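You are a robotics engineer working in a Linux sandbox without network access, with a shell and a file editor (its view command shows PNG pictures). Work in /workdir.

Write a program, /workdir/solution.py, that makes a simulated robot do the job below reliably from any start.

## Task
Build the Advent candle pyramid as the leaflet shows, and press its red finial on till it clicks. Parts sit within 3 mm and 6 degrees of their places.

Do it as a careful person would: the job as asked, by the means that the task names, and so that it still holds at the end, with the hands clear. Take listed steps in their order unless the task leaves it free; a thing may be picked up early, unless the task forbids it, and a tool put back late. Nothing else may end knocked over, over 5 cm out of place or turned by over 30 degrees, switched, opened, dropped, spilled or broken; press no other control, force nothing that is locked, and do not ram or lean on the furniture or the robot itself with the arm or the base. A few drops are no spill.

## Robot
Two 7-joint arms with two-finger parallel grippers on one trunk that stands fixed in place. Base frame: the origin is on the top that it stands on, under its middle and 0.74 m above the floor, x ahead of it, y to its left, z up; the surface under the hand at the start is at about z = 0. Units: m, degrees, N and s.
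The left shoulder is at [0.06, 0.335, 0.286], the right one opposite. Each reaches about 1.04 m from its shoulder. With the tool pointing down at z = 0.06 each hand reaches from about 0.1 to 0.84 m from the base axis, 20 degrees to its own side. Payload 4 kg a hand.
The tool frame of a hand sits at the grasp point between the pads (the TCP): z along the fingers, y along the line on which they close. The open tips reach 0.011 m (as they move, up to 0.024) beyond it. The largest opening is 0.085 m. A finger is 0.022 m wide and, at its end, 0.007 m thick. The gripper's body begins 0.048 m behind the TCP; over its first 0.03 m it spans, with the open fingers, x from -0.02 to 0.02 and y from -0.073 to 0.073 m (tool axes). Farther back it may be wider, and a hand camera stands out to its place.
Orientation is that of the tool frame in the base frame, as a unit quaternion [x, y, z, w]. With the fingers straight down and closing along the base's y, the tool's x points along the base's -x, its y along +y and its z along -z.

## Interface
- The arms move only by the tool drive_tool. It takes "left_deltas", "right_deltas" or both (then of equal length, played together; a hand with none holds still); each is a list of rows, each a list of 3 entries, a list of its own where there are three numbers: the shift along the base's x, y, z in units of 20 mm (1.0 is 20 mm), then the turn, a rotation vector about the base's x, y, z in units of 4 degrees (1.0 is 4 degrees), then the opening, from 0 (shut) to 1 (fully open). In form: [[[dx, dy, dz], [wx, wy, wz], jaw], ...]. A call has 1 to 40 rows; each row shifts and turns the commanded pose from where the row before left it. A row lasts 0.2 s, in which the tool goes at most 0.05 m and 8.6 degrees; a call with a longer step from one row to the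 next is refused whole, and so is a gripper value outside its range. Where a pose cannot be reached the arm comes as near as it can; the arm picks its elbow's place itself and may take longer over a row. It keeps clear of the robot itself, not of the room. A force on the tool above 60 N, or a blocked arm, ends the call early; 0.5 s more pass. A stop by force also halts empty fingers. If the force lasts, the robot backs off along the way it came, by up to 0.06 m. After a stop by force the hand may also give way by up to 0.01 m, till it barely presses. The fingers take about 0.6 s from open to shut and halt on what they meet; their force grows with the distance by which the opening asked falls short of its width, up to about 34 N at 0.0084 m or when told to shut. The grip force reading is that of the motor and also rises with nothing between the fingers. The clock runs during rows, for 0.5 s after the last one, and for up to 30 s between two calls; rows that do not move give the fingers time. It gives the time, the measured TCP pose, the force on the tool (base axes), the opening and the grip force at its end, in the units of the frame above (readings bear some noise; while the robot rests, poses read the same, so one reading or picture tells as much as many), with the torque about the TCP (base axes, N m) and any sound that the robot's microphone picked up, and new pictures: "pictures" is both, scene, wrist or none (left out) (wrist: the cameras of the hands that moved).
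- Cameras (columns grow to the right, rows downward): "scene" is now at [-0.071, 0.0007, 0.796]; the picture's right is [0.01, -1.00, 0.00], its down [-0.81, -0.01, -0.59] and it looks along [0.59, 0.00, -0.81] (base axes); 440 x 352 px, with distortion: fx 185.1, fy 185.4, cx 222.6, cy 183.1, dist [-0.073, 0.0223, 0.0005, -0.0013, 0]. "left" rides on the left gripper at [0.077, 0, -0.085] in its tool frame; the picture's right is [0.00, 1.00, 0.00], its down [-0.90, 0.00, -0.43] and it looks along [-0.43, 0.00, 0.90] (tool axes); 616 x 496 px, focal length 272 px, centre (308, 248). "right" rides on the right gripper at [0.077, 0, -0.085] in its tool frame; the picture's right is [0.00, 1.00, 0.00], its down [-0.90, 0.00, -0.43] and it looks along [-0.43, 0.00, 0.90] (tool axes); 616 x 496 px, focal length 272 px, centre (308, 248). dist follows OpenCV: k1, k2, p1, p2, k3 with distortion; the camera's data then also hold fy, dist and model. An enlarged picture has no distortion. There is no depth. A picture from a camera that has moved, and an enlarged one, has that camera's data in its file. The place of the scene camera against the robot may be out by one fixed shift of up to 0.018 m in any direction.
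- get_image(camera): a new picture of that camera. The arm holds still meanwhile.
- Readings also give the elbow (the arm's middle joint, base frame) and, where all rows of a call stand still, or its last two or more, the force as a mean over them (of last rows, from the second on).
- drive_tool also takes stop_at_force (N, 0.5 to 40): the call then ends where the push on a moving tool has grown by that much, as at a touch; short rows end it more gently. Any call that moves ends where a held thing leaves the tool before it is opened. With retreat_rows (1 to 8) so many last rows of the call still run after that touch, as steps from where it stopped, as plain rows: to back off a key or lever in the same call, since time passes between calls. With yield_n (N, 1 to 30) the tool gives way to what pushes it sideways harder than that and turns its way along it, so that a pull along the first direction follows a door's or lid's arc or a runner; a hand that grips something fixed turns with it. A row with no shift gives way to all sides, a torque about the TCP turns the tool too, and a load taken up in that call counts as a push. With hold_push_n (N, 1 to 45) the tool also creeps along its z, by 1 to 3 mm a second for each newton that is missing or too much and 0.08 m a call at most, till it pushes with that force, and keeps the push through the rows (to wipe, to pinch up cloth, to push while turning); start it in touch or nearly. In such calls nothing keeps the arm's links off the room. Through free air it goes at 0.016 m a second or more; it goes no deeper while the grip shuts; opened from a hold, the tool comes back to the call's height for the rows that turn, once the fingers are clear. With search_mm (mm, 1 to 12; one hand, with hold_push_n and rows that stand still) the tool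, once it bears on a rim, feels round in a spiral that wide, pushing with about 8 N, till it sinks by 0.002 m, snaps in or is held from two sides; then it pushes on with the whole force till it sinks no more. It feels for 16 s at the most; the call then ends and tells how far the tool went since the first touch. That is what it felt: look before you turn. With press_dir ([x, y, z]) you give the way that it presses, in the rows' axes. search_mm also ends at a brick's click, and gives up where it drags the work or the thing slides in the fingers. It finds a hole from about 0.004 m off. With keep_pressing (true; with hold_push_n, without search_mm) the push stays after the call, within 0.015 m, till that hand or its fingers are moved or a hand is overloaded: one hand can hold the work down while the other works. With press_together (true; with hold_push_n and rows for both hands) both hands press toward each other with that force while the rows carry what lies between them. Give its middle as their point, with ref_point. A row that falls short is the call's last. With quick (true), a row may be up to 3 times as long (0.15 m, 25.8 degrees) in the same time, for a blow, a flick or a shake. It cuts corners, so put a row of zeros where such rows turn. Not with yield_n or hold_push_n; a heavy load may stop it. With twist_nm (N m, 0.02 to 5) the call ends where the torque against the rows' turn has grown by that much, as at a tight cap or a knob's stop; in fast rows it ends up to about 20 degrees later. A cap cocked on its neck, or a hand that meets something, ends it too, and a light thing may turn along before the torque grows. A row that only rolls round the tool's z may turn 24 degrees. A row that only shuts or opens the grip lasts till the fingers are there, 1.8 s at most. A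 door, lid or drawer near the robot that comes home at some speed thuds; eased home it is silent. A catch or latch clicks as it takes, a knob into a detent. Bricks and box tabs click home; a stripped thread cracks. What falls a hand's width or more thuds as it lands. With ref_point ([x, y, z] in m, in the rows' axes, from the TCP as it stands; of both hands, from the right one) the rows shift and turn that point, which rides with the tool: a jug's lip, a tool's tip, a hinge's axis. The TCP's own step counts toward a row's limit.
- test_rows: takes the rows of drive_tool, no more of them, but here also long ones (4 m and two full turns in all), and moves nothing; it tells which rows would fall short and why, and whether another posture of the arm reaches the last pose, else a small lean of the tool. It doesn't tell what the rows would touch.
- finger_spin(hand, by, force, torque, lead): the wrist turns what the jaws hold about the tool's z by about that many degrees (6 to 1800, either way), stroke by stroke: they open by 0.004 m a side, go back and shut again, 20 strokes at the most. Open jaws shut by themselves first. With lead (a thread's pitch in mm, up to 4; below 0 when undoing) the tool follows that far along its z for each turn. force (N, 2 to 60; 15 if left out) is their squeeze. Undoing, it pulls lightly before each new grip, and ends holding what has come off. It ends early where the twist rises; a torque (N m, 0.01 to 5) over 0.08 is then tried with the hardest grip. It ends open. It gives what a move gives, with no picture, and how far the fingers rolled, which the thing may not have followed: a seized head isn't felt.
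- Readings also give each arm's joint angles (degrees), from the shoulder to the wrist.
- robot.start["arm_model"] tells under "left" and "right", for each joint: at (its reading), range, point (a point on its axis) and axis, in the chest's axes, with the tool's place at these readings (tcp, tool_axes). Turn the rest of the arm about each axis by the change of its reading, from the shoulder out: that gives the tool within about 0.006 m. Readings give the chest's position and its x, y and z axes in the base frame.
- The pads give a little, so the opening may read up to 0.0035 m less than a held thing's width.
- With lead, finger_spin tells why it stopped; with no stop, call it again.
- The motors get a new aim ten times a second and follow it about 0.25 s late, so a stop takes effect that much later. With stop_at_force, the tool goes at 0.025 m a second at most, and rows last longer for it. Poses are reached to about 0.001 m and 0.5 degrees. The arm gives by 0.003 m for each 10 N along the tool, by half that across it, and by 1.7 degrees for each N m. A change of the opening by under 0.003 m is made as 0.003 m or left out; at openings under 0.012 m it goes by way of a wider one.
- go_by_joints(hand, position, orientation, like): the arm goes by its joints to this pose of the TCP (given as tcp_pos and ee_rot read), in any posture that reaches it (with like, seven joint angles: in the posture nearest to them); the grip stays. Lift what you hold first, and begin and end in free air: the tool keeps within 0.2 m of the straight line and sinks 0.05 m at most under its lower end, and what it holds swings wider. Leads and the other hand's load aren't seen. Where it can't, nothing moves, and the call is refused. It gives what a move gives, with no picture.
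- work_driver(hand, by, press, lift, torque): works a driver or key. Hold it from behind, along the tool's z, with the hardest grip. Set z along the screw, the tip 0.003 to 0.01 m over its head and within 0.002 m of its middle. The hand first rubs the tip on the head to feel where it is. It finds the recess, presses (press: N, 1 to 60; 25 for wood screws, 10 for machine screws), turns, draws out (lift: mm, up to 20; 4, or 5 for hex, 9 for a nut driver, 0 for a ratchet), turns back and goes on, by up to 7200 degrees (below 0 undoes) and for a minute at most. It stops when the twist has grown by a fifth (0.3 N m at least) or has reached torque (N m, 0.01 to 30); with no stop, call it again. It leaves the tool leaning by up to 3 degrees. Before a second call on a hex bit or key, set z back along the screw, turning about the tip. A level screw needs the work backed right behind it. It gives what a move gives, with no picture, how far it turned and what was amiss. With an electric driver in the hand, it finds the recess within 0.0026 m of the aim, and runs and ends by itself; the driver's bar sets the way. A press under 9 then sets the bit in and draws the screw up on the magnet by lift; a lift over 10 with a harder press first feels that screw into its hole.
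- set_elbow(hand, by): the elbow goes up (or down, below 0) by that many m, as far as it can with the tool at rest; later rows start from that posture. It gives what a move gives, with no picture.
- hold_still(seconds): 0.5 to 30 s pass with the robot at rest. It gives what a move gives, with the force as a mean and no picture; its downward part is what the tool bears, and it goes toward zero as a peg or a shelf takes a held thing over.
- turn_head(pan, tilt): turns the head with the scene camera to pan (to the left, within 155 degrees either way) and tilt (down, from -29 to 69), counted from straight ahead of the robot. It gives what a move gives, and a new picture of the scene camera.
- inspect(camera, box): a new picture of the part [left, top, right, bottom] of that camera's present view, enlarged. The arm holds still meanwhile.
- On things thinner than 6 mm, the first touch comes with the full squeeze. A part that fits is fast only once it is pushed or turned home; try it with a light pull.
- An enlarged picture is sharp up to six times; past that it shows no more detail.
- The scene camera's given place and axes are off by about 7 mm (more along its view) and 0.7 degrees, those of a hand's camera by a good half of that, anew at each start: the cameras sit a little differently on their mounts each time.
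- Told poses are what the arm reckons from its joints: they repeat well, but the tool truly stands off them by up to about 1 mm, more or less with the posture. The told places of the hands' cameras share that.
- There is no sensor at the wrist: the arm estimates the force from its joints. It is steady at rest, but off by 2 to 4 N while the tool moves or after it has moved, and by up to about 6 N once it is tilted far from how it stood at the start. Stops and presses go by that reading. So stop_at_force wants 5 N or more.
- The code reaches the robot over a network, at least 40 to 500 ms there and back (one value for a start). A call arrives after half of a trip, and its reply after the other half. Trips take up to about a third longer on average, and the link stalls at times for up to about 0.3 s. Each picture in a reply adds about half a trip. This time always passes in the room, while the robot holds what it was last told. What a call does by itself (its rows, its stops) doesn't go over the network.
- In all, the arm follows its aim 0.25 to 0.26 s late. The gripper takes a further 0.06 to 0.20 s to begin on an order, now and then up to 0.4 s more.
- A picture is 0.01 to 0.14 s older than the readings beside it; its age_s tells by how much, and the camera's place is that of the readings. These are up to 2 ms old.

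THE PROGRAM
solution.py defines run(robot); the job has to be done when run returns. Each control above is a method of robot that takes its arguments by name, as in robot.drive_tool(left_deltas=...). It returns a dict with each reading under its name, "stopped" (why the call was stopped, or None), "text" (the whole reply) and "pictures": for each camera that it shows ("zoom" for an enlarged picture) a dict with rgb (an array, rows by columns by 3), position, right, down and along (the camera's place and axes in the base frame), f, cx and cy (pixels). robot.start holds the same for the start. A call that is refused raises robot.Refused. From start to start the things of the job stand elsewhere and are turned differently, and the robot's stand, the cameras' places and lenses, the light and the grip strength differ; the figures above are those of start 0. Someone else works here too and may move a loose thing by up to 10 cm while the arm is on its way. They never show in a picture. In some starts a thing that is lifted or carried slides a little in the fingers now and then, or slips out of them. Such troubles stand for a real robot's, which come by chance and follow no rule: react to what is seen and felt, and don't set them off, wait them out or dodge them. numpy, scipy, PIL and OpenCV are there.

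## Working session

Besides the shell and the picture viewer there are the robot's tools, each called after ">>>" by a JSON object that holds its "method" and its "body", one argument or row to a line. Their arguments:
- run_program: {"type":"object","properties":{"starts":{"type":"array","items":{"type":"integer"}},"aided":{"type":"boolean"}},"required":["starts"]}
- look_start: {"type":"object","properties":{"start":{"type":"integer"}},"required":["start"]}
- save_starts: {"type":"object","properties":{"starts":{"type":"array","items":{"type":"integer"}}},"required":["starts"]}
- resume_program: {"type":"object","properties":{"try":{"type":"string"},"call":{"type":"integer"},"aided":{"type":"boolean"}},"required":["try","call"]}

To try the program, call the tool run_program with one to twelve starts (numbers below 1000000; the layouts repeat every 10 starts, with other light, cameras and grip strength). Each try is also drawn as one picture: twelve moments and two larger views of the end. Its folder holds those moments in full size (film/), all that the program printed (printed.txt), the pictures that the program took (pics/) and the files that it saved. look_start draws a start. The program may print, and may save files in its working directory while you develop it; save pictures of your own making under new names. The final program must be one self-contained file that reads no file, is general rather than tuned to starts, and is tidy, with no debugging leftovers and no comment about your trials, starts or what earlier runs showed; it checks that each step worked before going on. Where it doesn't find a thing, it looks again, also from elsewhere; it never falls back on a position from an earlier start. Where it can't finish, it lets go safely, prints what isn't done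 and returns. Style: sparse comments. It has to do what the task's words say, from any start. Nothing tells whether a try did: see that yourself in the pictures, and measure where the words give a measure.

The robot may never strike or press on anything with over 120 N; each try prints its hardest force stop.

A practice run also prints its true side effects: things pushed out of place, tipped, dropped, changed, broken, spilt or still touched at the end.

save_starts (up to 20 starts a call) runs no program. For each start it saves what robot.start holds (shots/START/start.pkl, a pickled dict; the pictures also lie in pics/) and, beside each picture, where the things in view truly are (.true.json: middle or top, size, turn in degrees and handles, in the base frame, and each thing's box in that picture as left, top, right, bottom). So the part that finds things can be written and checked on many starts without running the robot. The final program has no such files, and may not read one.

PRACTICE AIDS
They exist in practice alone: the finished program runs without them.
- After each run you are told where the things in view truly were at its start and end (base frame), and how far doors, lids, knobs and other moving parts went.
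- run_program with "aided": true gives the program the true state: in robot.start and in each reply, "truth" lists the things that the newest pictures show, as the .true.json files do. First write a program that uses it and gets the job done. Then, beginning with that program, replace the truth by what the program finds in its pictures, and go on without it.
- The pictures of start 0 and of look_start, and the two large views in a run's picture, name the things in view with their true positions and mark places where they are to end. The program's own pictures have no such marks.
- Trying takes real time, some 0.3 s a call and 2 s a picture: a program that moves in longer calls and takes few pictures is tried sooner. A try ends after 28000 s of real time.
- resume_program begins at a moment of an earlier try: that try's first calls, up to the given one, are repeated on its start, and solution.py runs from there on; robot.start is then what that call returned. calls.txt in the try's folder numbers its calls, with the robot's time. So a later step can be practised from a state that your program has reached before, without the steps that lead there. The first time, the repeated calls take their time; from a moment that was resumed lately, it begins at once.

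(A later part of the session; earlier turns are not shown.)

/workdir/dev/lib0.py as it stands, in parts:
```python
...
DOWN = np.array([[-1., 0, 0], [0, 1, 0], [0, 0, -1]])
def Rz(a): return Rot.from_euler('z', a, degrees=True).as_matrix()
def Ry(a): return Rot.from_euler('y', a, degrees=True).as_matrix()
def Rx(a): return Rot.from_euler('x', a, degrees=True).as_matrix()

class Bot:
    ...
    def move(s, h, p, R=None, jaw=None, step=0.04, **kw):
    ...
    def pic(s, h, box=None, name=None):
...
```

>>> {"method": "run_program", "body": {
  "starts": [0],
  "aided": true
}}

```text
start 0: the program ran to its end; ended at 11 s after 9 calls; force stops 0; side effects: none; picture: runs/003_start0/film.png
truly, at the start (base frame, m): pyramid base middle [0.544, -0.033, 0.01], turned 76.0 degrees; pyramid turntable middle [0.45, -0.333, 0.026], turned 89.0 degrees; carol singer middle [0.594, -0.389, 0.037], turned 89.0 degrees; carol singer middle [0.595, -0.337, 0.037], turned 89.0 degrees; carol singer middle [0.597, -0.285, 0.037], turned 89.0 degrees; turned pillar middle [0.359, -0.383, 0.076], turned 89.0 degrees; brass candle holder middle [0.539, -0.388, 0.02], turned 89.0 degrees; turned pillar middle [0.36, -0.331, 0.076], turned 89.0 degrees; brass candle holder middle [0.54, -0.336, 0.02], turned 89.0 degrees; turned pillar middle [0.362, -0.279, 0.076], turned 89.0 degrees; brass candle holder middle [0.542, -0.284, 0.02], turned 89.0 degrees; turned pillar middle [0.363, -0.227, 0.076], turned 89.0 degrees; brass candle holder middle [0.543, -0.232, 0.02], turned 89.0 degrees; pyramid shaft middle [0.453, -0.229, 0.085], turned 89.0 degrees; red pyramid candle middle [0.35, 0.21, 0.038], turned 90.0 degrees; red pyramid candle middle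 [0.405, 0.21, 0.038], turned 90.0 degrees
truly, at the end (base frame, m): pyramid base middle [0.544, -0.033, 0.01], turned 76.0 degrees; pyramid turntable middle [0.45, -0.333, 0.026], turned 89.0 degrees; carol singer middle [0.594, -0.389, 0.037], turned 89.0 degrees; carol singer middle [0.595, -0.337, 0.037], turned 89.0 degrees; carol singer middle [0.597, -0.285, 0.037], turned 89.0 degrees; turned pillar middle [0.359, -0.383, 0.076], turned 89.0 degrees; brass candle holder middle [0.539, -0.388, 0.02], turned 89.0 degrees; turned pillar middle [0.36, -0.331, 0.076], turned 89.0 degrees; brass candle holder middle [0.54, -0.336, 0.02], turned 89.0 degrees; turned pillar middle [0.362, -0.279, 0.076], turned 89.0 degrees; brass candle holder middle [0.542, -0.284, 0.02], turned 89.0 degrees; turned pillar middle [0.363, -0.227, 0.076], turned 89.0 degrees; brass candle holder middle [0.543, -0.232, 0.02], turned 89.0 degrees; pyramid shaft middle [0.453, -0.229, 0.085], turned 89.0 degrees; red pyramid candle middle [0.35, 0.21, 0.038], turned 90.0 degrees; red pyramid candle middle [0.405, 0.21, 0.038], turned 90.0 degrees
move left [0.42 0.28 0.3 ] err [-0.2  0.2  0.1] [-0.11  0.    0.  ] None [-21.9, 11.2, -35.5, 97.6, 6.7, 73.2, 165.0] F [0.3, -1.1, 4.0]
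move right [ 0.45 -0.1   0.3 ] err [  1.9 -11.8  -2.5] [ 0.    0.   -7.87] None [-6.5, 66.8, -116.6, 82.4, 67.7, 117.4, 175.2] F [1.2, -1.1, 1.2]
move right [ 0.42 -0.02  0.28] err [ 30.9 -91.8  17.6] [ -0.    -0.13 -95.38] None [-6.5, 66.7, -116.6, 82.6, 67.6, 117.4, 175.4] F [1.3, -1.2, 1.0]
move right [ 0.36 -0.    0.22] err [  89.3 -109.9   76.2] [-20.32 -18.78 -92.87] None [-6.5, 66.9, -116.8, 83.1, 67.6, 117.0, 175.8] F [0.0, 0.0, 1.4]
taken
2.00 times; it has an f, cx and cy of its own (496, 616, 3) 545.0 616.0 496.0
```

```bash
cd /workdir; cat dev/lib0.py - > solution.py <<'EOF'

def run(robot):
    b = Bot(robot)
    b.move('left', [0.42, 0.28, 0.3])
    b.move('right', [0.45, -0.1, 0.3], Rz(-90) @ DOWN)
    b.move('right', [0.42, -0.02, 0.28], Rz(-180) @ DOWN)
    b.pic('right', name='l0')
    b.move('right', [0.36, -0.0, 0.22], Ry(25) @ Rz(180) @ DOWN)
    p = b.pic('right', name='l1')
    print(p['text'])
    p = b.pic('right', box=[100, 0, 308, 200], name='l2')
    print(p['text'], p['rgb'].shape, p['f'], p['cx'], p['cy'])
    b.pic('right', box=[308, 0, 516, 200], name='l3')
    b.pic('scene', name='s')
EOF
```

```text
(no output)
```

>>> {"method": "run_program", "body": {
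  "starts": [0],
  "aided": true
}}

```text
start 0: the program ran to its end; ended at 13 s after 9 calls; force stops 0; side effects: none; picture: runs/004_start0/film.png
truly, at the start (base frame, m): pyramid base middle [0.544, -0.033, 0.01], turned 76.0 degrees; pyramid turntable middle [0.45, -0.333, 0.026], turned 89.0 degrees; carol singer middle [0.594, -0.389, 0.037], turned 89.0 degrees; carol singer middle [0.595, -0.337, 0.037], turned 89.0 degrees; carol singer middle [0.597, -0.285, 0.037], turned 89.0 degrees; turned pillar middle [0.359, -0.383, 0.076], turned 89.0 degrees; brass candle holder middle [0.539, -0.388, 0.02], turned 89.0 degrees; turned pillar middle [0.36, -0.331, 0.076], turned 89.0 degrees; brass candle holder middle [0.54, -0.336, 0.02], turned 89.0 degrees; turned pillar middle [0.362, -0.279, 0.076], turned 89.0 degrees; brass candle holder middle [0.542, -0.284, 0.02], turned 89.0 degrees; turned pillar middle [0.363, -0.227, 0.076], turned 89.0 degrees; brass candle holder middle [0.543, -0.232, 0.02], turned 89.0 degrees; pyramid shaft middle [0.453, -0.229, 0.085], turned 89.0 degrees; red pyramid candle middle [0.35, 0.21, 0.038], turned 90.0 degrees; red pyramid candle middle [0.405, 0.21, 0.038], turned 90.0 degrees
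truly, at the end (base frame, m): pyramid base middle [0.544, -0.033, 0.01], turned 76.0 degrees; pyramid turntable middle [0.45, -0.333, 0.026], turned 89.0 degrees; carol singer middle [0.594, -0.389, 0.037], turned 89.0 degrees; carol singer middle [0.595, -0.337, 0.037], turned 89.0 degrees; carol singer middle [0.597, -0.285, 0.037], turned 89.0 degrees; turned pillar middle [0.359, -0.383, 0.076], turned 89.0 degrees; brass candle holder middle [0.539, -0.388, 0.02], turned 89.0 degrees; turned pillar middle [0.36, -0.331, 0.076], turned 89.0 degrees; brass candle holder middle [0.54, -0.336, 0.02], turned 89.0 degrees; turned pillar middle [0.362, -0.279, 0.076], turned 89.0 degrees; brass candle holder middle [0.542, -0.284, 0.02], turned 89.0 degrees; turned pillar middle [0.363, -0.227, 0.076], turned 89.0 degrees; brass candle holder middle [0.543, -0.232, 0.02], turned 89.0 degrees; pyramid shaft middle [0.453, -0.229, 0.085], turned 89.0 degrees; red pyramid candle middle [0.35, 0.21, 0.038], turned 90.0 degrees; red pyramid candle middle [0.405, 0.21, 0.038], turned 90.0 degrees
move left [0.42 0.28 0.3 ] err [-0.2  0.2  0.1] [-0.11  0.    0.  ] None [-21.9, 11.2, -35.5, 97.6, 6.7, 73.2, 165.0] F [0.3, -1.1, 4.0]
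move right [ 0.45 -0.1   0.3 ] err [-0.5  0.5  0.4] [-0.16  0.16 -0.  ] None [3.3, 26.0, -42.6, 81.3, 17.6, 79.6, 43.8] F [1.4, -1.0, 1.0]
move right [ 0.42 -0.02  0.28] err [ 0.1 -1.3  0.2] [-0.34 -0.11  0.11] None [26.3, 25.9, -22.5, 80.2, 10.2, 76.1, -49.2] F [0.2, -0.7, 2.2]
move right [ 0.36 -0.    0.22] err [-0.7  0.6  0.6] [ 0.22 -0.29 -0.05] None [23.7, 39.3, -25.3, 75.5, -2.0, 85.4, -45.7] F [1.2, 0.8, 1.2]
taken
2.48 times; it has an f, cx and cy of its own (496, 616, 3) 675.9 565.9 615.0
```

```bash
cd /workdir; ls runs/004_start0 runs/004_start0/*/; cat runs/004_start0/calls.txt
```

```text
runs/004_start0:
calls.txt
film
film.png
l0.pkl
l0.png
l1.pkl
l1.png
l2.pkl
l2.png
l3.pkl
l3.png
pics
printed.txt
s.pkl
s.png
solution.py

runs/004_start0/film/:
00_0s.png
01_0s.png
02_8s.png
03_8s.png
04_8s.png
05_8s.png
06_13s.png
07_13s.png
08_13s.png
09_13s.png
10_13s.png
11_13s.png

runs/004_start0/pics/:
000_left.json
000_left.png
000_right.json
000_right.png
000_scene.json
000_scene.png
005_right.json
005_right.png
007_right.json
007_right.png
008_zoom.json
008_zoom.png
009_zoom.json
009_zoom.png
010_scene.json
010_scene.png
1 1.5 s drive_tool
2 4.8 s drive_tool
3 8.2 s drive_tool
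4 8.6 s get_image
5 10.5 s drive_tool
6 11.0 s get_image
7 11.8 s inspect
8 12.5 s inspect
9 13.1 s get_image
```

View /workdir/runs/004_start0/film.png

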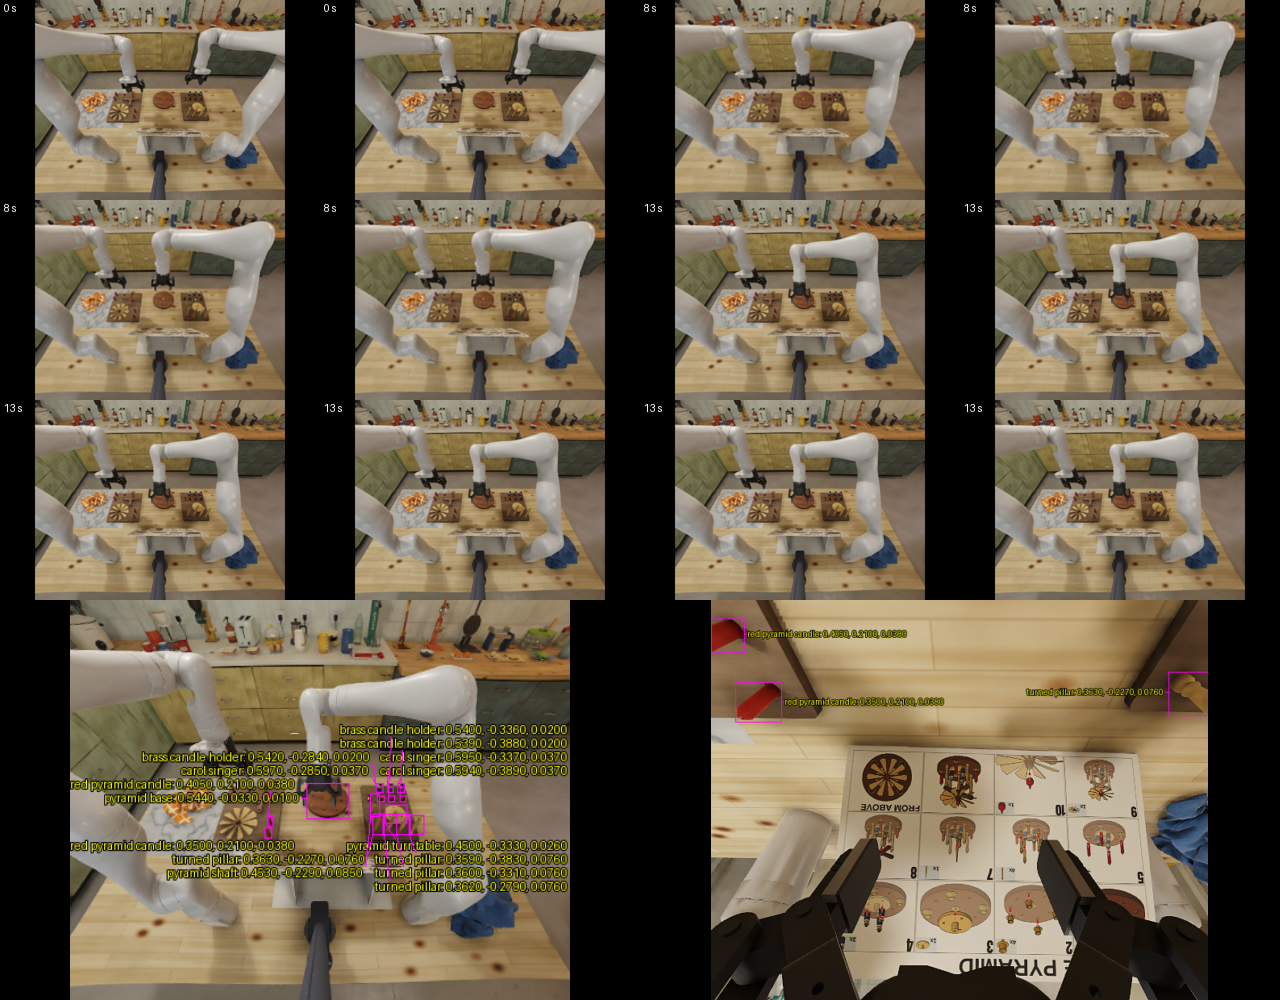

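```bash
cd /workdir; cat >> dev/lib0.py <<'EOF'

CAM = np.array([0.077, 0, -0.085])
def proj(p, X):
    d = np.asarray(X) - p['position']
    z = d @ p['along']
    return np.stack([p['cx'] + p['f']*(d @ p['right'])/z, p['cy'] + p['f']*(d @ p['down'])/z], -1)
def zoom_at(b, h, p, X, k, name):
    u, v = proj(p, X)
    w, hh = 308/k, 248/k
    u = min(max(u, w), 616-w); v = min(max(v, hh), 496-hh)
    return b.pic(h, box=[int(u-w), int(v-hh), int(u+w), int(v+hh)], name=name)
EOF
cat dev/lib0.py - > solution.py <<'EOF'

def run(robot):
    b = Bot(robot)
    b.move('left', [0.42, 0.32, 0.3])
    b.move('right', [0.45, -0.1, 0.3], Rz(-90) @ DOWN)
    b.move('right', [0.42, -0.02, 0.28], Rz(-180) @ DOWN)
    R = Ry(55) @ Rz(180) @ DOWN
    b.move('right', np.array([0.46, -0.01, 0.25]) - R @ CAM, R)
    p = b.pic('right', name='l1')
    for i in range(3):
        for j in range(3):
            b.pic('right', box=[130+j*115, 20+i*90, 130+j*115+136, 20+i*90+110], name=f'z{i}{j}')
EOF
```

```text
(no output)
```

>>> {"method": "run_program", "body": {
  "starts": [0]
}}

```text
start 0: the program ran to its end; ended at 19 s after 14 calls; force stops 0; side effects: none; picture: runs/005_start0/film.png
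truly, at the start (base frame, m): pyramid base middle [0.544, -0.033, 0.01], turned 76.0 degrees; pyramid turntable middle [0.45, -0.333, 0.026], turned 89.0 degrees; carol singer middle [0.594, -0.389, 0.037], turned 89.0 degrees; carol singer middle [0.595, -0.337, 0.037], turned 89.0 degrees; carol singer middle [0.597, -0.285, 0.037], turned 89.0 degrees; turned pillar middle [0.359, -0.383, 0.076], turned 89.0 degrees; brass candle holder middle [0.539, -0.388, 0.02], turned 89.0 degrees; turned pillar middle [0.36, -0.331, 0.076], turned 89.0 degrees; brass candle holder middle [0.54, -0.336, 0.02], turned 89.0 degrees; turned pillar middle [0.362, -0.279, 0.076], turned 89.0 degrees; brass candle holder middle [0.542, -0.284, 0.02], turned 89.0 degrees; turned pillar middle [0.363, -0.227, 0.076], turned 89.0 degrees; brass candle holder middle [0.543, -0.232, 0.02], turned 89.0 degrees; pyramid shaft middle [0.453, -0.229, 0.085], turned 89.0 degrees; red pyramid candle middle [0.35, 0.21, 0.038], turned 90.0 degrees; red pyramid candle middle [0.405, 0.21, 0.038], turned 90.0 degrees
truly, at the end (base frame, m): pyramid base middle [0.544, -0.033, 0.01], turned 76.0 degrees; pyramid turntable middle [0.45, -0.333, 0.026], turned 89.0 degrees; carol singer middle [0.594, -0.389, 0.037], turned 89.0 degrees; carol singer middle [0.595, -0.337, 0.037], turned 89.0 degrees; carol singer middle [0.597, -0.285, 0.037], turned 89.0 degrees; turned pillar middle [0.359, -0.383, 0.076], turned 89.0 degrees; brass candle holder middle [0.539, -0.388, 0.02], turned 89.0 degrees; turned pillar middle [0.36, -0.331, 0.076], turned 89.0 degrees; brass candle holder middle [0.54, -0.336, 0.02], turned 89.0 degrees; turned pillar middle [0.362, -0.279, 0.076], turned 89.0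 degrees; brass candle holder middle [0.542, -0.284, 0.02], turned 89.0 degrees; turned pillar middle [0.363, -0.227, 0.076], turned 89.0 degrees; brass candle holder middle [0.543, -0.232, 0.02], turned 89.0 degrees; pyramid shaft middle [0.453, -0.229, 0.085], turned 89.0 degrees; red pyramid candle middle [0.35, 0.21, 0.038], turned 90.0 degrees; red pyramid candle middle [0.405, 0.21, 0.038], turned 90.0 degrees
move left [0.42 0.32 0.3 ] err [-0.1 -0.4  0.2] [ 0.    0.   -0.11] None [-26.9, 10.6, -33.8, 98.1, 6.2, 73.2, 171.8] F [-0.3, -0.5, 1.8]
move right [ 0.45 -0.1   0.3 ] err [-0.6  0.2  0.8] [ 0.16  0.   -0.16] None [3.0, 25.8, -42.7, 81.6, 17.4, 79.2, 43.9] F [1.7, -0.9, 1.4]
move right [ 0.42 -0.02  0.28] err [-0.5 -0.8  0.1] [ 0.11  0.34 -0.11] None [25.8, 25.9, -22.9, 80.2, 9.8, 75.9, -49.1] F [1.5, -0.6, 1.1]
move right [ 0.3462 -0.01    0.2643] err [ 0.4 -0.3 -0. ] [-0.05 -0.08  0.15] None [19.8, 54.7, -27.0, 56.7, -14.7, 113.9, -45.6] F [1.6, -0.8, 0.8]
```

View /workdir/runs/005_start0/l1.png

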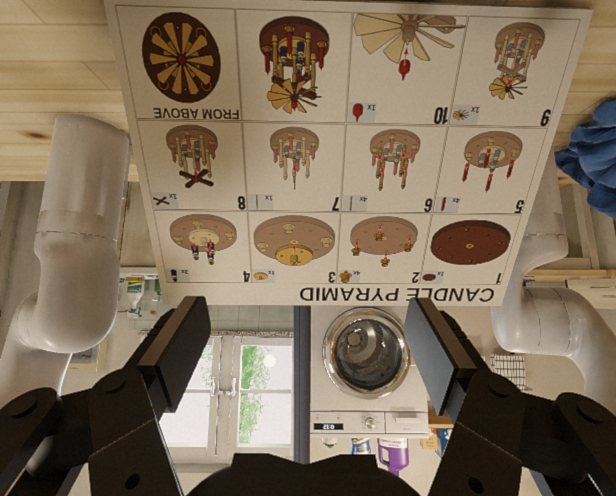

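```bash
cd /workdir; cat > dev/mosaic.py <<'EOF'
import pickle,sys,cv2,numpy as np,glob
d=sys.argv[1]
p0=pickle.load(open(d+'/l1.pkl','rb'))
K=4.5
out=np.zeros((int(496*K),int(616*K),3),np.uint8)
for f in sorted(glob.glob(d+'/z??.pkl')):
    p=pickle.load(open(f,'rb'))
    s=p0['f']*K/p['f']
    M=np.array([[s,0,p0['cx']*K-s*p['cx']],[0,s,p0['cy']*K-s*p['cy']]])
    w=cv2.warpAffine(p['rgb'],M,out.shape[1::-1],flags=cv2.INTER_CUBIC)
    m=cv2.warpAffine(np.ones(p['rgb'].shape[:2],np.uint8),M,out.shape[1::-1],flags=cv2.INTER_NEAREST)
    m=cv2.erode(m,np.ones((7,7)))>0
    out[m]=w[m]
out=out[int(20*K):int(310*K),int(130*K):int(496*K)][::-1,::-1]
cv2.imwrite(sys.argv[2],out[...,::-1])
EOF
python3 dev/mosaic.py runs/005_start0 v/leaf0.png
```

```text
(no output)
```

View /workdir/v/leaf0.png

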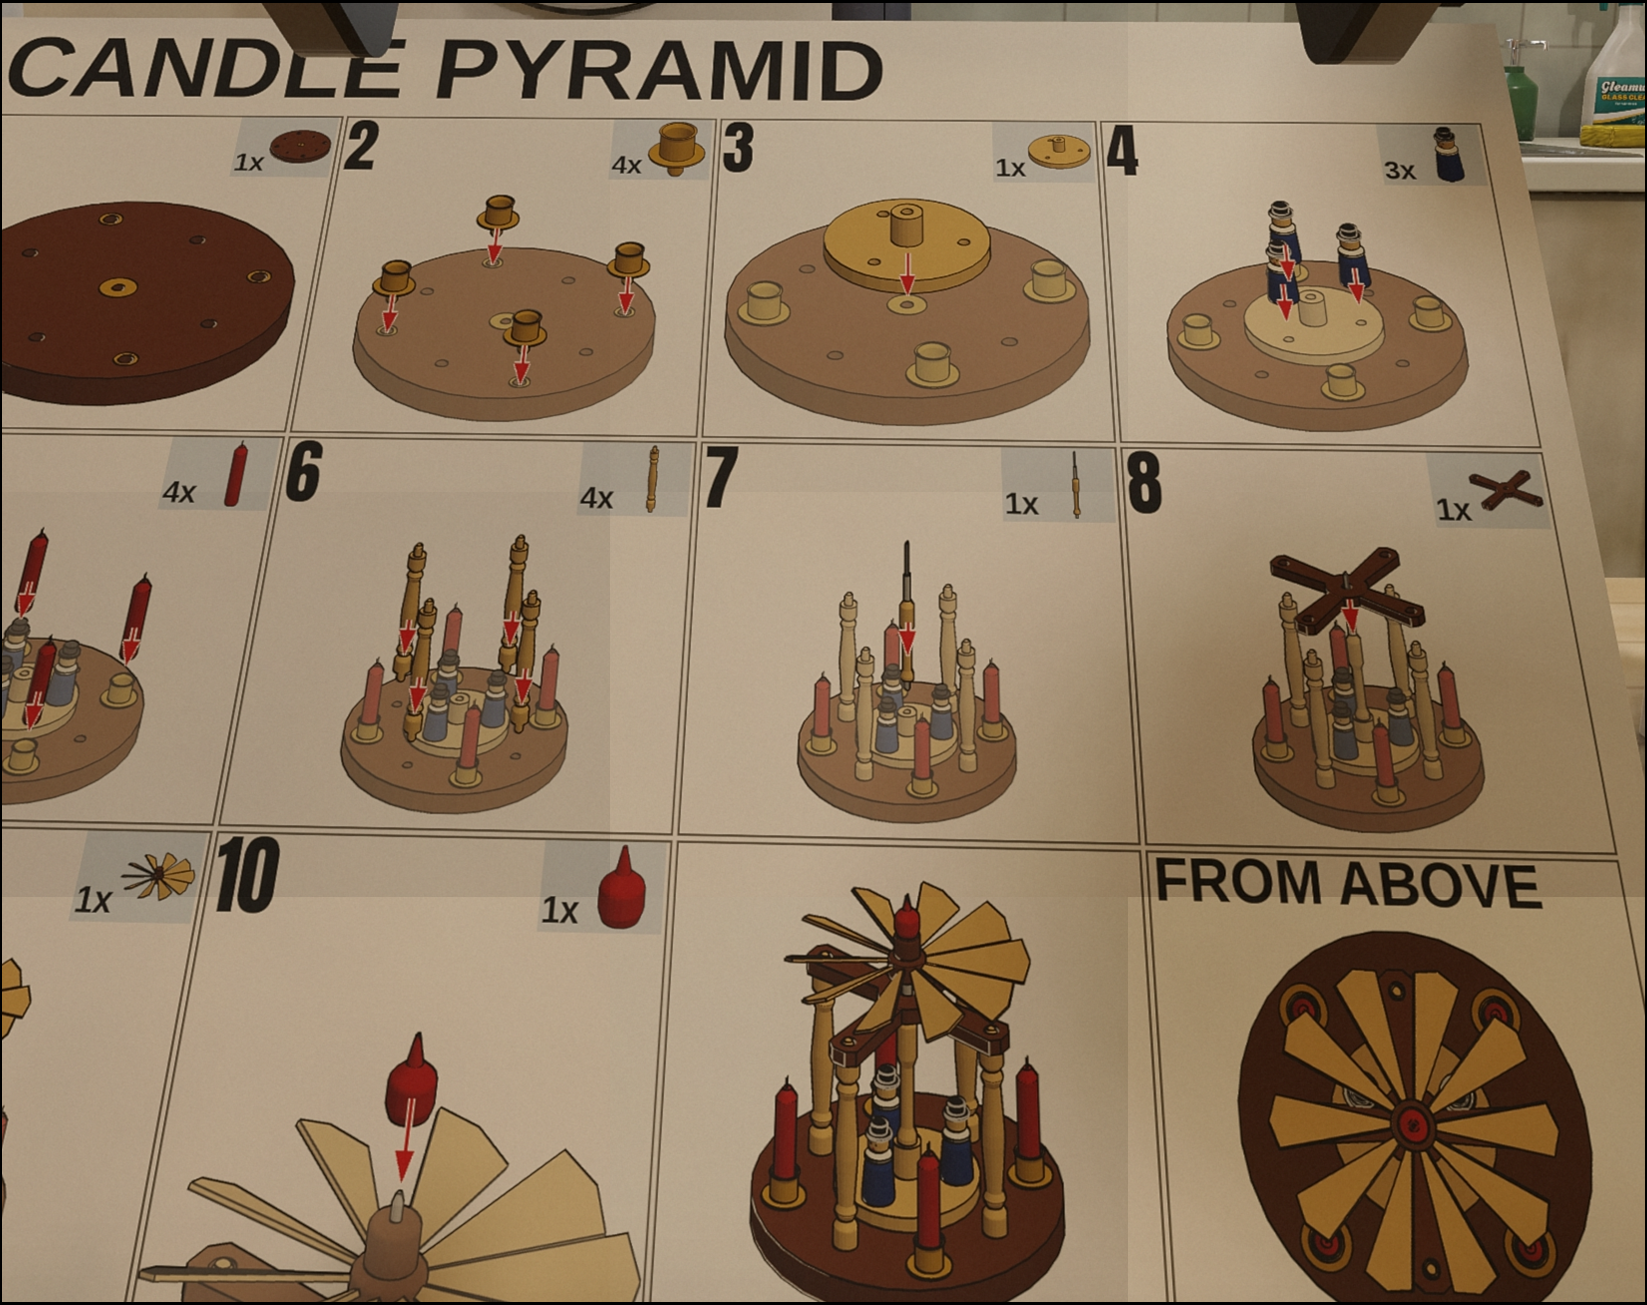

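```bash
cd /workdir; cat dev/lib0.py - > solution.py <<'EOF'

def cam_to(b, h, c, R):
    b.move(h, np.array(c) - R @ CAM, R)

def run(robot):
    b = Bot(robot)
    T = Ry(25.4) @ DOWN
    cam_to(b, 'left', [0.47, 0.30, 0.36], T)
    p = b.pic('left', name='ltop')
    cam_to(b, 'right', [0.50, -0.30, 0.36], T)
    p = b.pic('right', name='rtop')
    zoom_at(b, 'right', p, [0.45, -0.333, 0.02], 4, 'turn_top')
    zoom_at(b, 'right', p, [0.565, -0.31, 0.02], 3, 'hold_top')
    cam_to(b, 'right', [0.56, -0.033, 0.30], T)
    p = b.pic('right', name='btop')
    zoom_at(b, 'right', p, [0.544, -0.033, 0.02], 2, 'base_top')
    b.move('right', [0.45, -0.3, 0.3], DOWN)
    cam_to(b, 'left', [0.56, 0.28, 0.28], T)
    p = b.pic('left', name='ltop2')
    zoom_at(b, 'left', p, [0.55, 0.27, 0.02], 2, 'cross_top')
    cam_to(b, 'left', [0.42, 0.33, 0.28], T)
    p = b.pic('left', name='ltop3')
    zoom_at(b, 'left', p, [0.40, 0.34, 0.02], 2, 'fan_top')
EOF
```

```text
(no output)
```

>>> {"method": "run_program", "body": {
  "starts": [0],
  "aided": true
}}

```text
start 0: the program ran to its end; ended at 21 s after 16 calls; force stops 0; side effects: none; picture: runs/006_start0/film.png
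truly, at the start (base frame, m): pyramid base middle [0.544, -0.033, 0.01], turned 76.0 degrees; pyramid turntable middle [0.45, -0.333, 0.026], turned 89.0 degrees; carol singer middle [0.594, -0.389, 0.037], turned 89.0 degrees; carol singer middle [0.595, -0.337, 0.037], turned 89.0 degrees; carol singer middle [0.597, -0.285, 0.037], turned 89.0 degrees; turned pillar middle [0.359, -0.383, 0.076], turned 89.0 degrees; brass candle holder middle [0.539, -0.388, 0.02], turned 89.0 degrees; turned pillar middle [0.36, -0.331, 0.076], turned 89.0 degrees; brass candle holder middle [0.54, -0.336, 0.02], turned 89.0 degrees; turned pillar middle [0.362, -0.279, 0.076], turned 89.0 degrees; brass candle holder middle [0.542, -0.284, 0.02], turned 89.0 degrees; turned pillar middle [0.363, -0.227, 0.076], turned 89.0 degrees; brass candle holder middle [0.543, -0.232, 0.02], turned 89.0 degrees; pyramid shaft middle [0.453, -0.229, 0.085], turned 89.0 degrees; red pyramid candle middle [0.35, 0.21, 0.038], turned 90.0 degrees; red pyramid candle middle [0.405, 0.21, 0.038], turned 90.0 degrees
truly, at the end (base frame, m): pyramid base middle [0.544, -0.033, 0.01], turned 76.0 degrees; pyramid turntable middle [0.45, -0.333, 0.026], turned 89.0 degrees; carol singer middle [0.594, -0.389, 0.037], turned 89.0 degrees; carol singer middle [0.595, -0.337, 0.037], turned 89.0 degrees; carol singer middle [0.597, -0.285, 0.037], turned 89.0 degrees; turned pillar middle [0.359, -0.383, 0.076], turned 89.0 degrees; brass candle holder middle [0.539, -0.388, 0.02], turned 89.0 degrees; turned pillar middle [0.36, -0.331, 0.076], turned 89.0 degrees; brass candle holder middle [0.54, -0.336, 0.02], turned 89.0 degrees; turned pillar middle [0.362, -0.279, 0.076], turned 89.0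 degrees; brass candle holder middle [0.542, -0.284, 0.02], turned 89.0 degrees; turned pillar middle [0.363, -0.227, 0.076], turned 89.0 degrees; brass candle holder middle [0.543, -0.232, 0.02], turned 89.0 degrees; pyramid shaft middle [0.453, -0.229, 0.085], turned 89.0 degrees; red pyramid candle middle [0.35, 0.21, 0.038], turned 90.0 degrees; red pyramid candle middle [0.405, 0.21, 0.038], turned 90.0 degrees
move left [0.5031 0.3    0.2502] err [ 0.4 -0.3 -0.3] [-0.11  0.01  0.03] None [-11.8, 44.0, -31.6, 63.1, 14.4, 102.7, 163.1] F [-1.5, -2.1, 2.9]
move right [ 0.5331 -0.3     0.2502] err [-0.3  0.5  0.7] [0.36 0.01 0.04] None [-17.5, 55.2, -57.8, 53.7, 32.3, 111.8, 152.4] F [1.1, 0.0, 1.8]
move right [ 0.5931 -0.033   0.1902] err [-12.1 -48.7   9.2] [-0.39 -0.33 -0.15] None [19.0, 66.8, -12.4, 19.0, 0.8, 117.6, 153.7] F [1.3, -0.8, 2.0]
move right [ 0.45 -0.3   0.3 ] err [-0.1  0.3  0.5] [ 0.23 -0.11  0.11] None [-7.5, 12.8, -14.5, 93.6, 3.1, 73.8, 172.5] F [0.9, 0.7, 0.8]
move left [0.5931 0.28   0.1702] err [-0.7  0.5 -0.7] [-0.22  0.25  0.05] None [-4.4, 61.2, -28.7, 41.1, 18.6, 106.5, 165.3] F [-1.5, -2.4, 0.4]
move left [0.4531 0.33   0.1702] err [1.6 0.  0.9] [-0.25 -0.11 -0.06] None [-18.6, 42.6, -32.6, 82.9, 16.4, 85.7, 163.6] F [-1.9, -1.3, 1.9]
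```

```bash
cd /workdir; cat > dev/tile.py <<'EOF'
import sys
from PIL import Image, ImageDraw
import os
out,cols=sys.argv[1],int(sys.argv[2])
fs=sys.argv[3:]
sc=float(os.environ.get('SC',1))
ims=[Image.open(f).convert('RGB') for f in fs]
ims=[m.resize((int(m.width*sc),int(m.height*sc))) for m in ims]
W=max(m.width for m in ims);H=max(m.height for m in ims)
o=Image.new('RGB',(W*cols,H*((len(ims)+cols-1)//cols)))
for i,m in enumerate(ims):
    ImageDraw.Draw(m).text((3,3),os.path.basename(fs[i]),fill=(0,255,255))
    o.paste(m,((i%cols)*W,(i//cols)*H))
o.save(out)
EOF
cd runs/006_start0; python3 ../../dev/tile.py ../../v/t.png 3 ltop.png cross_top.png fan_top.png rtop.png turn_top.png hold_top.png base_top.png ltop2.png btop.png; python3 -c "
import pickle
p=pickle.load(open('cross_top.pkl','rb')); print([ (t['name'],t.get('box')) for t in p['truth']['things']] if isinstance(p['truth'],dict) else p['truth'])"
```

```text
[{'name': 'pyramid base', 'centre': [0.544, -0.033, 0.01], 'size': [0.199, 0.199, 0.02], 'yaw': 76.0, 'tilt': 0, 'foot_top_z': [0.0, 0.02]}, {'name': 'pyramid turntable', 'centre': [0.45, -0.333, 0.026], 'size': [0.094, 0.094, 0.042], 'yaw': 89.0, 'tilt': 0, 'foot_top_z': [0.005, 0.047]}, {'name': 'carol singer', 'centre': [0.594, -0.389, 0.037], 'size': [0.021, 0.021, 0.054], 'yaw': 89.0, 'tilt': 0, 'foot_top_z': [0.01, 0.064]}, {'name': 'carol singer', 'centre': [0.595, -0.337, 0.037], 'size': [0.021, 0.021, 0.054], 'yaw': 89.0, 'tilt': 0, 'foot_top_z': [0.01, 0.064]}, {'name': 'carol singer', 'centre': [0.597, -0.285, 0.037], 'size': [0.021, 0.021, 0.054], 'yaw': 89.0, 'tilt': 0, 'foot_top_z': [0.01, 0.064]}, {'name': 'turned pillar', 'centre': [0.359, -0.383, 0.076], 'size': [0.016, 0.016, 0.142], 'yaw': 89.0, 'tilt': 0, 'foot_top_z': [0.005, 0.147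]}, {'name': 'brass candle holder', 'centre': [0.539, -0.388, 0.02], 'size': [0.029, 0.029, 0.029], 'yaw': 89.0, 'tilt': 0, 'foot_top_z': [0.005, 0.034]}, {'name': 'turned pillar', 'centre': [0.36, -0.331, 0.076], 'size': [0.016, 0.016, 0.142], 'yaw': 89.0, 'tilt': 0, 'foot_top_z': [0.005, 0.147]}, {'name': 'brass candle holder', 'centre': [0.54, -0.336, 0.02], 'size': [0.029, 0.029, 0.029], 'yaw': 89.0, 'tilt': 0, 'foot_top_z': [0.005, 0.034]}, {'name': 'turned pillar', 'centre': [0.362, -0.279, 0.076], 'size': [0.016, 0.016, 0.142], 'yaw': 89.0, 'tilt': 0, 'foot_top_z': [0.005, 0.147]}, {'name': 'brass candle holder', 'centre': [0.542, -0.284, 0.02], 'size': [0.029, 0.029, 0.029], 'yaw': 89.0, 'tilt': 0, 'foot_top_z': [0.005, 0.034]}, {'name': 'turned pillar', 'centre': [0.363, -0.227, 0.076], 'size': [0.016, 0.016, 0.142], 'yaw': 89.0, 'tilt': 0, 'foot_top_z': [0.005, 0.147]}, {'name': 'brass candle holder', 'centre': [0.543, -0.232, 0.02], 'size': [0.029, 0.029, 0.029], 'yaw': 89.0, 'tilt': 0, 'foot_top_z': [0.005, 0.034]}, {'name': 'pyramid shaft', 'centre': [0.453, -0.229, 0.085], 'size': [0.014, 0.014, 0.161], 'yaw': 89.0, 'tilt': 0, 'foot_top_z': [0.004, 0.165]}, {'name': 'red pyramid candle', 'centre': [0.35, 0.21, 0.038], 'size': [0.014, 0.014, 0.068], 'yaw': 90.0, 'tilt': 0, 'foot_top_z': [0.004, 0.072]}, {'name': 'red pyramid candle', 'centre': [0.405, 0.21, 0.038], 'size': [0.014, 0.014, 0.068], 'yaw': 90.0, 'tilt': 0, 'foot_top_z': [0.004, 0.072]}]
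```

View /workdir/v/t.png

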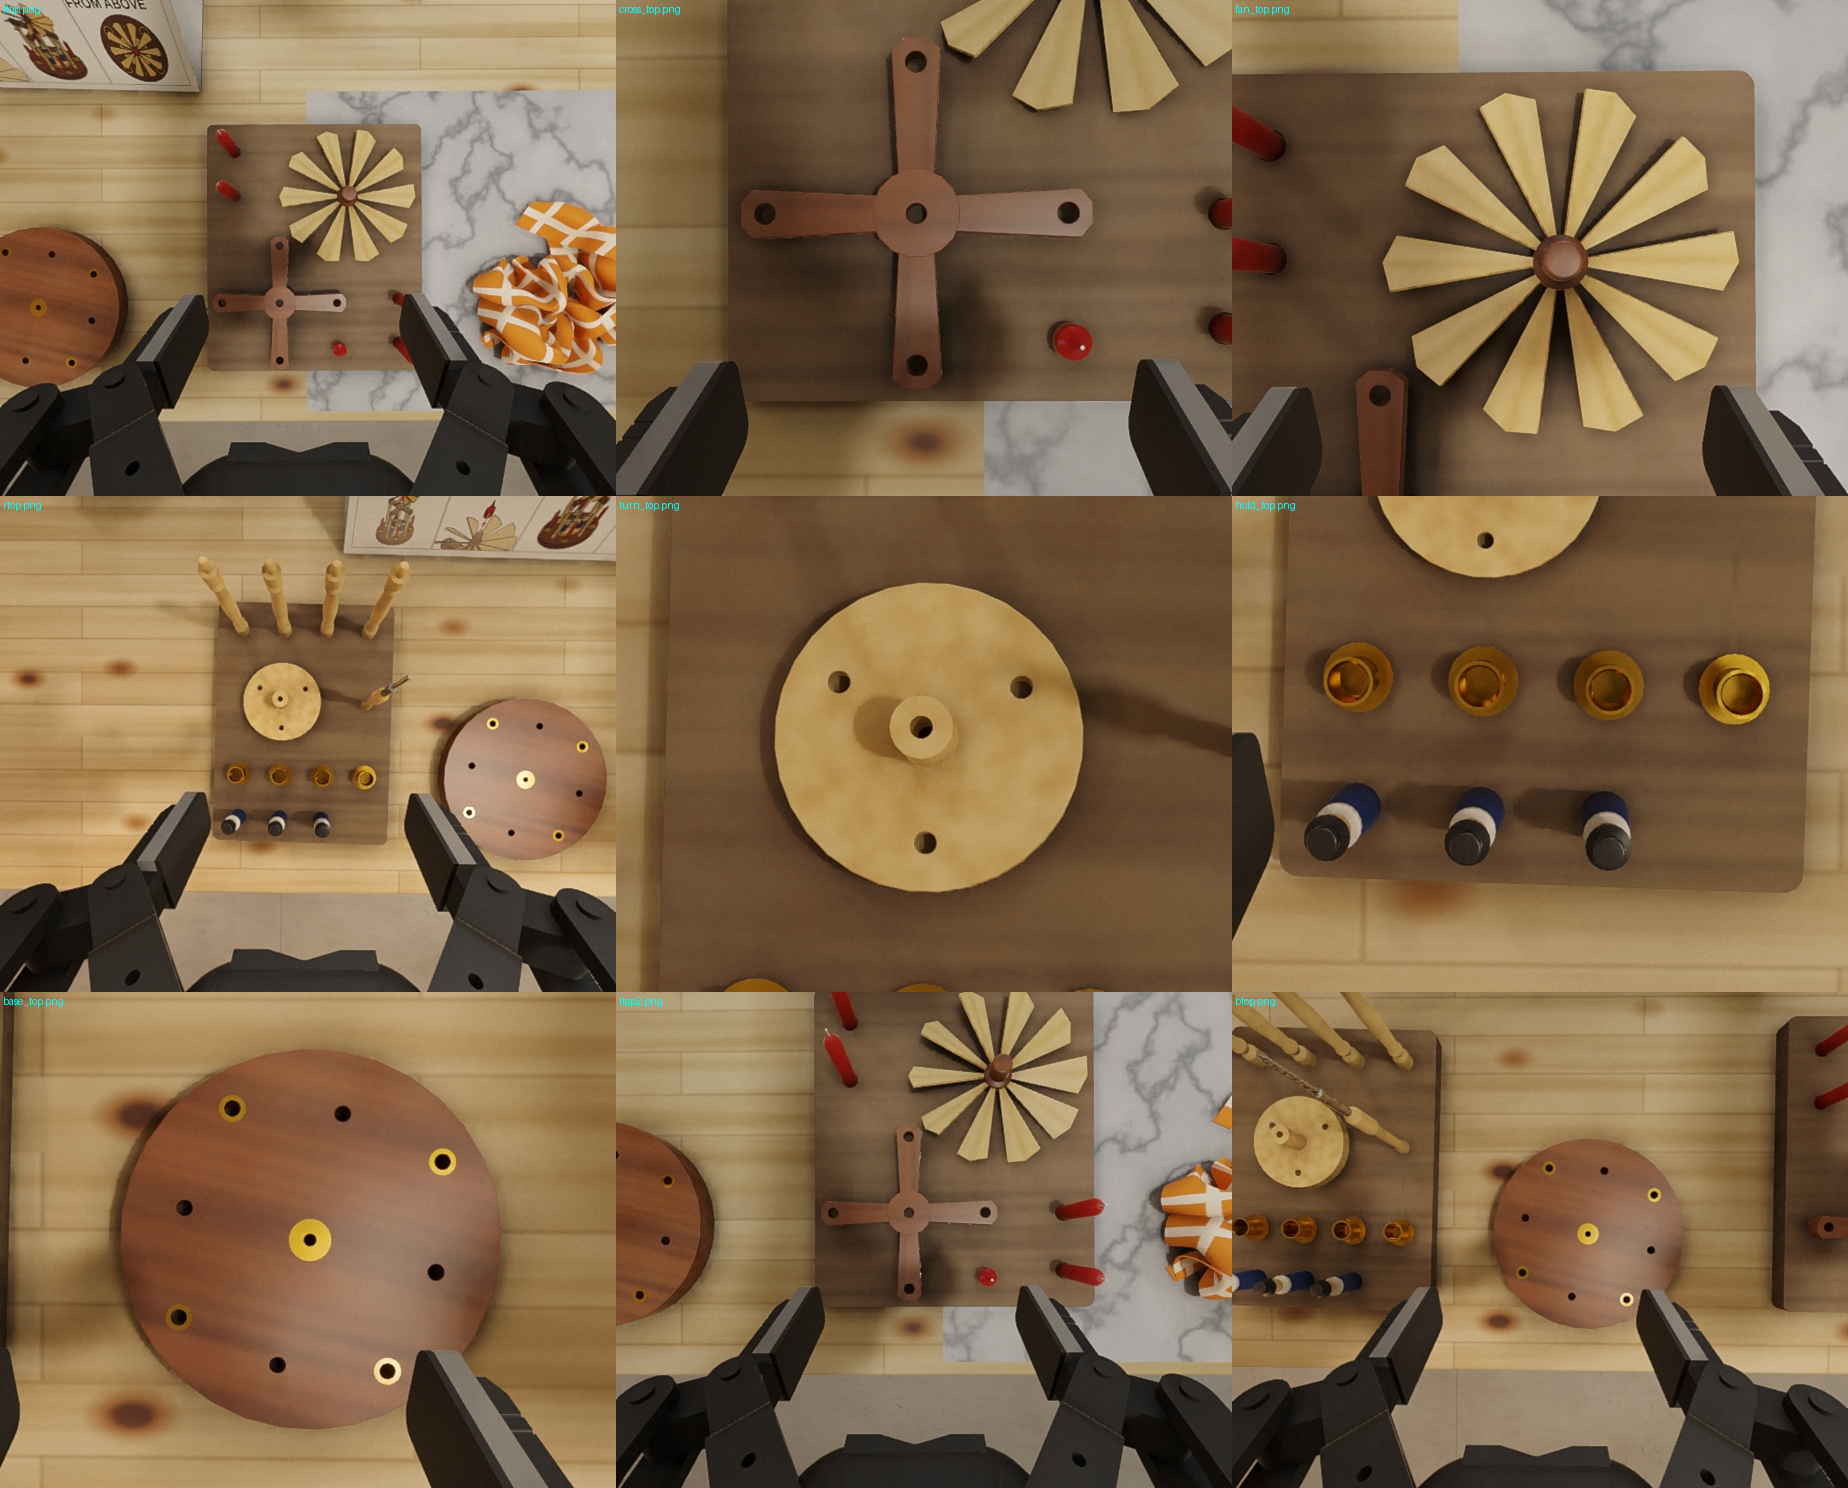

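```bash
cd /workdir; cat dev/lib0.py - > solution.py <<'EOF'

def cam_to(b, h, c, R):
    b.move(h, np.array(c) - R @ CAM, R)

def run(robot):
    b = Bot(robot)
    b.move('right', [0.45, -0.42, 0.35], DOWN)
    b.move('left', [0.48, 0.1, 0.3], Rz(135) @ DOWN)
    b.move('left', [0.48, 0.0, 0.3], Rz(270) @ DOWN)
    R = Rx(-65) @ Rz(270) @ DOWN
    cam_to(b, 'left', [0.49, 0.0, 0.2], R)
    cam_to(b, 'left', [0.49, 0.0, 0.11], R)
    p = b.pic('left', name='rside')
    zoom_at(b, 'left', p, [0.453, -0.229, 0.13], 4, 'shaft_hi')
    zoom_at(b, 'left', p, [0.453, -0.229, 0.06], 4, 'shaft_lo')
    zoom_at(b, 'left', p, [0.363, -0.227, 0.12], 4, 'pillar_hi')
    zoom_at(b, 'left', p, [0.363, -0.227, 0.05], 4, 'pillar_lo')
    zoom_at(b, 'left', p, [0.543, -0.232, 0.02], 6, 'holder')
    zoom_at(b, 'left', p, [0.597, -0.285, 0.04], 6, 'singer')
    zoom_at(b, 'left', p, [0.45, -0.333, 0.03], 5, 'turn')
    cam_to(b, 'left', [0.49, 0.0, 0.25], R)
    b.move('left', [0.48, 0.1, 0.35], Rz(270) @ DOWN)
    b.move('left', [0.42, 0.48, 0.35], Rz(135) @ DOWN)
    b.move('right', [0.48, -0.1, 0.3], Rz(-135) @ DOWN)
    b.move('right', [0.48, 0.0, 0.3], Rz(-270) @ DOWN)
    R = Rx(65) @ Rz(90) @ DOWN
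    cam_to(b, 'right', [0.49, 0.03, 0.2], R)
    cam_to(b, 'right', [0.49, 0.03, 0.11], R)
    p = b.pic('right', name='lside')
    zoom_at(b, 'right', p, [0.405, 0.21, 0.045], 4, 'candle')
    zoom_at(b, 'right', p, [0.42, 0.35, 0.03], 4, 'fan')
    zoom_at(b, 'right', p, [0.54, 0.265, 0.03], 2.5, 'cross')
    zoom_at(b, 'right', p, [0.595, 0.335, 0.03], 6, 'finial')
EOF
```

```text
(no output)
```

>>> {"method": "run_program", "body": {
  "starts": [0],
  "aided": true
}}

```text
start 0: the program ran to its end; ended at 47 s after 25 calls; force stops 0; side effects: none; picture: runs/007_start0/film.png
truly, at the start (base frame, m): pyramid base middle [0.544, -0.033, 0.01], turned 76.0 degrees; pyramid turntable middle [0.45, -0.333, 0.026], turned 89.0 degrees; carol singer middle [0.594, -0.389, 0.037], turned 89.0 degrees; carol singer middle [0.595, -0.337, 0.037], turned 89.0 degrees; carol singer middle [0.597, -0.285, 0.037], turned 89.0 degrees; turned pillar middle [0.359, -0.383, 0.076], turned 89.0 degrees; brass candle holder middle [0.539, -0.388, 0.02], turned 89.0 degrees; turned pillar middle [0.36, -0.331, 0.076], turned 89.0 degrees; brass candle holder middle [0.54, -0.336, 0.02], turned 89.0 degrees; turned pillar middle [0.362, -0.279, 0.076], turned 89.0 degrees; brass candle holder middle [0.542, -0.284, 0.02], turned 89.0 degrees; turned pillar middle [0.363, -0.227, 0.076], turned 89.0 degrees; brass candle holder middle [0.543, -0.232, 0.02], turned 89.0 degrees; pyramid shaft middle [0.453, -0.229, 0.085], turned 89.0 degrees; red pyramid candle middle [0.35, 0.21, 0.038], turned 90.0 degrees; red pyramid candle middle [0.405, 0.21, 0.038], turned 90.0 degrees
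truly, at the end (base frame, m): pyramid base middle [0.544, -0.033, 0.01], turned 76.0 degrees; pyramid turntable middle [0.45, -0.333, 0.026], turned 89.0 degrees; carol singer middle [0.594, -0.389, 0.037], turned 89.0 degrees; carol singer middle [0.595, -0.337, 0.037], turned 89.0 degrees; carol singer middle [0.597, -0.285, 0.037], turned 89.0 degrees; turned pillar middle [0.359, -0.383, 0.076], turned 89.0 degrees; brass candle holder middle [0.539, -0.388, 0.02], turned 89.0 degrees; turned pillar middle [0.36, -0.331, 0.076], turned 89.0 degrees; brass candle holder middle [0.54, -0.336, 0.02], turned 89.0 degrees; turned pillar middle [0.362, -0.279, 0.076], turned 89.0 degrees; brass candle holder middle [0.542, -0.284, 0.02], turned 89.0 degrees; turned pillar middle [0.363, -0.227, 0.076], turned 89.0 degrees; brass candle holder middle [0.543, -0.232, 0.02], turned 89.0 degrees; pyramid shaft middle [0.453, -0.229, 0.085], turned 89.0 degrees; red pyramid candle middle [0.35, 0.21, 0.038], turned 90.0 degrees; red pyramid candle middle [0.405, 0.21, 0.038], turned 90.0 degrees
move right [ 0.45 -0.42  0.35] err [0.1 0.  0.5] [ 0.34 -0.34 -0.11] None [-61.0, 28.8, -77.5, 83.3, 27.9, 89.6, 165.1] F [1.1, 0.1, 0.7]
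move left [0.48 0.1  0.3 ] err [ 0.1  0.4 -1.2] [-0.02  0.26  0.33] None [22.8, 24.5, -8.9, 77.0, 3.5, 78.9, 13.2] F [0.0, -0.3, 0.9]
move left [0.48 0.   0.3 ] err [-0.3  0.2  0.7] [ 0.16  0.16 -0.49] None [47.9, 32.3, 18.8, 64.5, -9.9, 85.0, -120.5] F [-1.4, 1.0, 0.6]
move left [ 0.49   -0.1096  0.2339] err [-0.7  0.5  0.9] [0.18 0.31 0.19] None [3.1, 42.2, -26.3, 102.4, -79.2, 42.8, -45.2] F [1.9, 2.3, -1.5]
move left [ 0.49   -0.1096  0.1439] err [-0.5 -0.4 -0.9] [-0.29 -0.11 -0.02] None [2.7, 54.2, -27.0, 103.8, -87.6, 40.1, -26.6] F [1.5, 4.0, -1.0]
move left [ 0.49   -0.1096  0.2839] err [ 0.1 -0.4  0.6] [ 0.07 -0.16  0.2 ] None [3.5, 36.7, -25.5, 100.1, -74.9, 45.3, -54.5] F [-0.3, 4.4, -2.8]
move left [0.48 0.1  0.35] err [ 0.5  0.  -0.1] [-0.08  0.41  0.16] None [32.5, 23.3, 6.9, 69.1, -3.0, 88.1, -116.2] F [-0.9, -1.5, 0.0]
move left [0.42 0.48 0.35] err [-0.7  1.5  0. ] [-0.51 -0.04 -0.28] None [-31.9, 11.3, -10.6, 86.1, 1.5, 82.9, 66.7] F [0.0, 0.1, 0.8]
move right [ 0.48 -0.1   0.3 ] err [1.  0.2 0.8] [0.   0.   0.18] None [7.3, 28.0, -35.3, 76.1, 16.0, 80.8, 3.3] F [0.4, -1.5, 0.7]
move right [0.48 0.   0.3 ] err [-0.7  0.5  0.8] [ 0.   -0.16 -0.  ] None [35.1, 31.9, -5.8, 64.3, 3.1, 83.8, -130.3] F [0.8, -1.2, 1.8]
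move right [0.49   0.1396 0.2339] err [-0.6 -0.1  1.1] [-0.18 -0.22  0.05] None [-9.6, 55.9, -58.1, 99.6, -49.6, 18.7, -64.9] F [-0.7, -1.7, -0.8]
move right [0.49   0.1396 0.1439] err [ 0.4 -0.4 -1.1] [-0.    0.4  -0.03] None [-10.5, 70.7, -60.7, 100.4, -48.1, 10.6, -54.0] F [-0.4, -1.5, 0.6]
```

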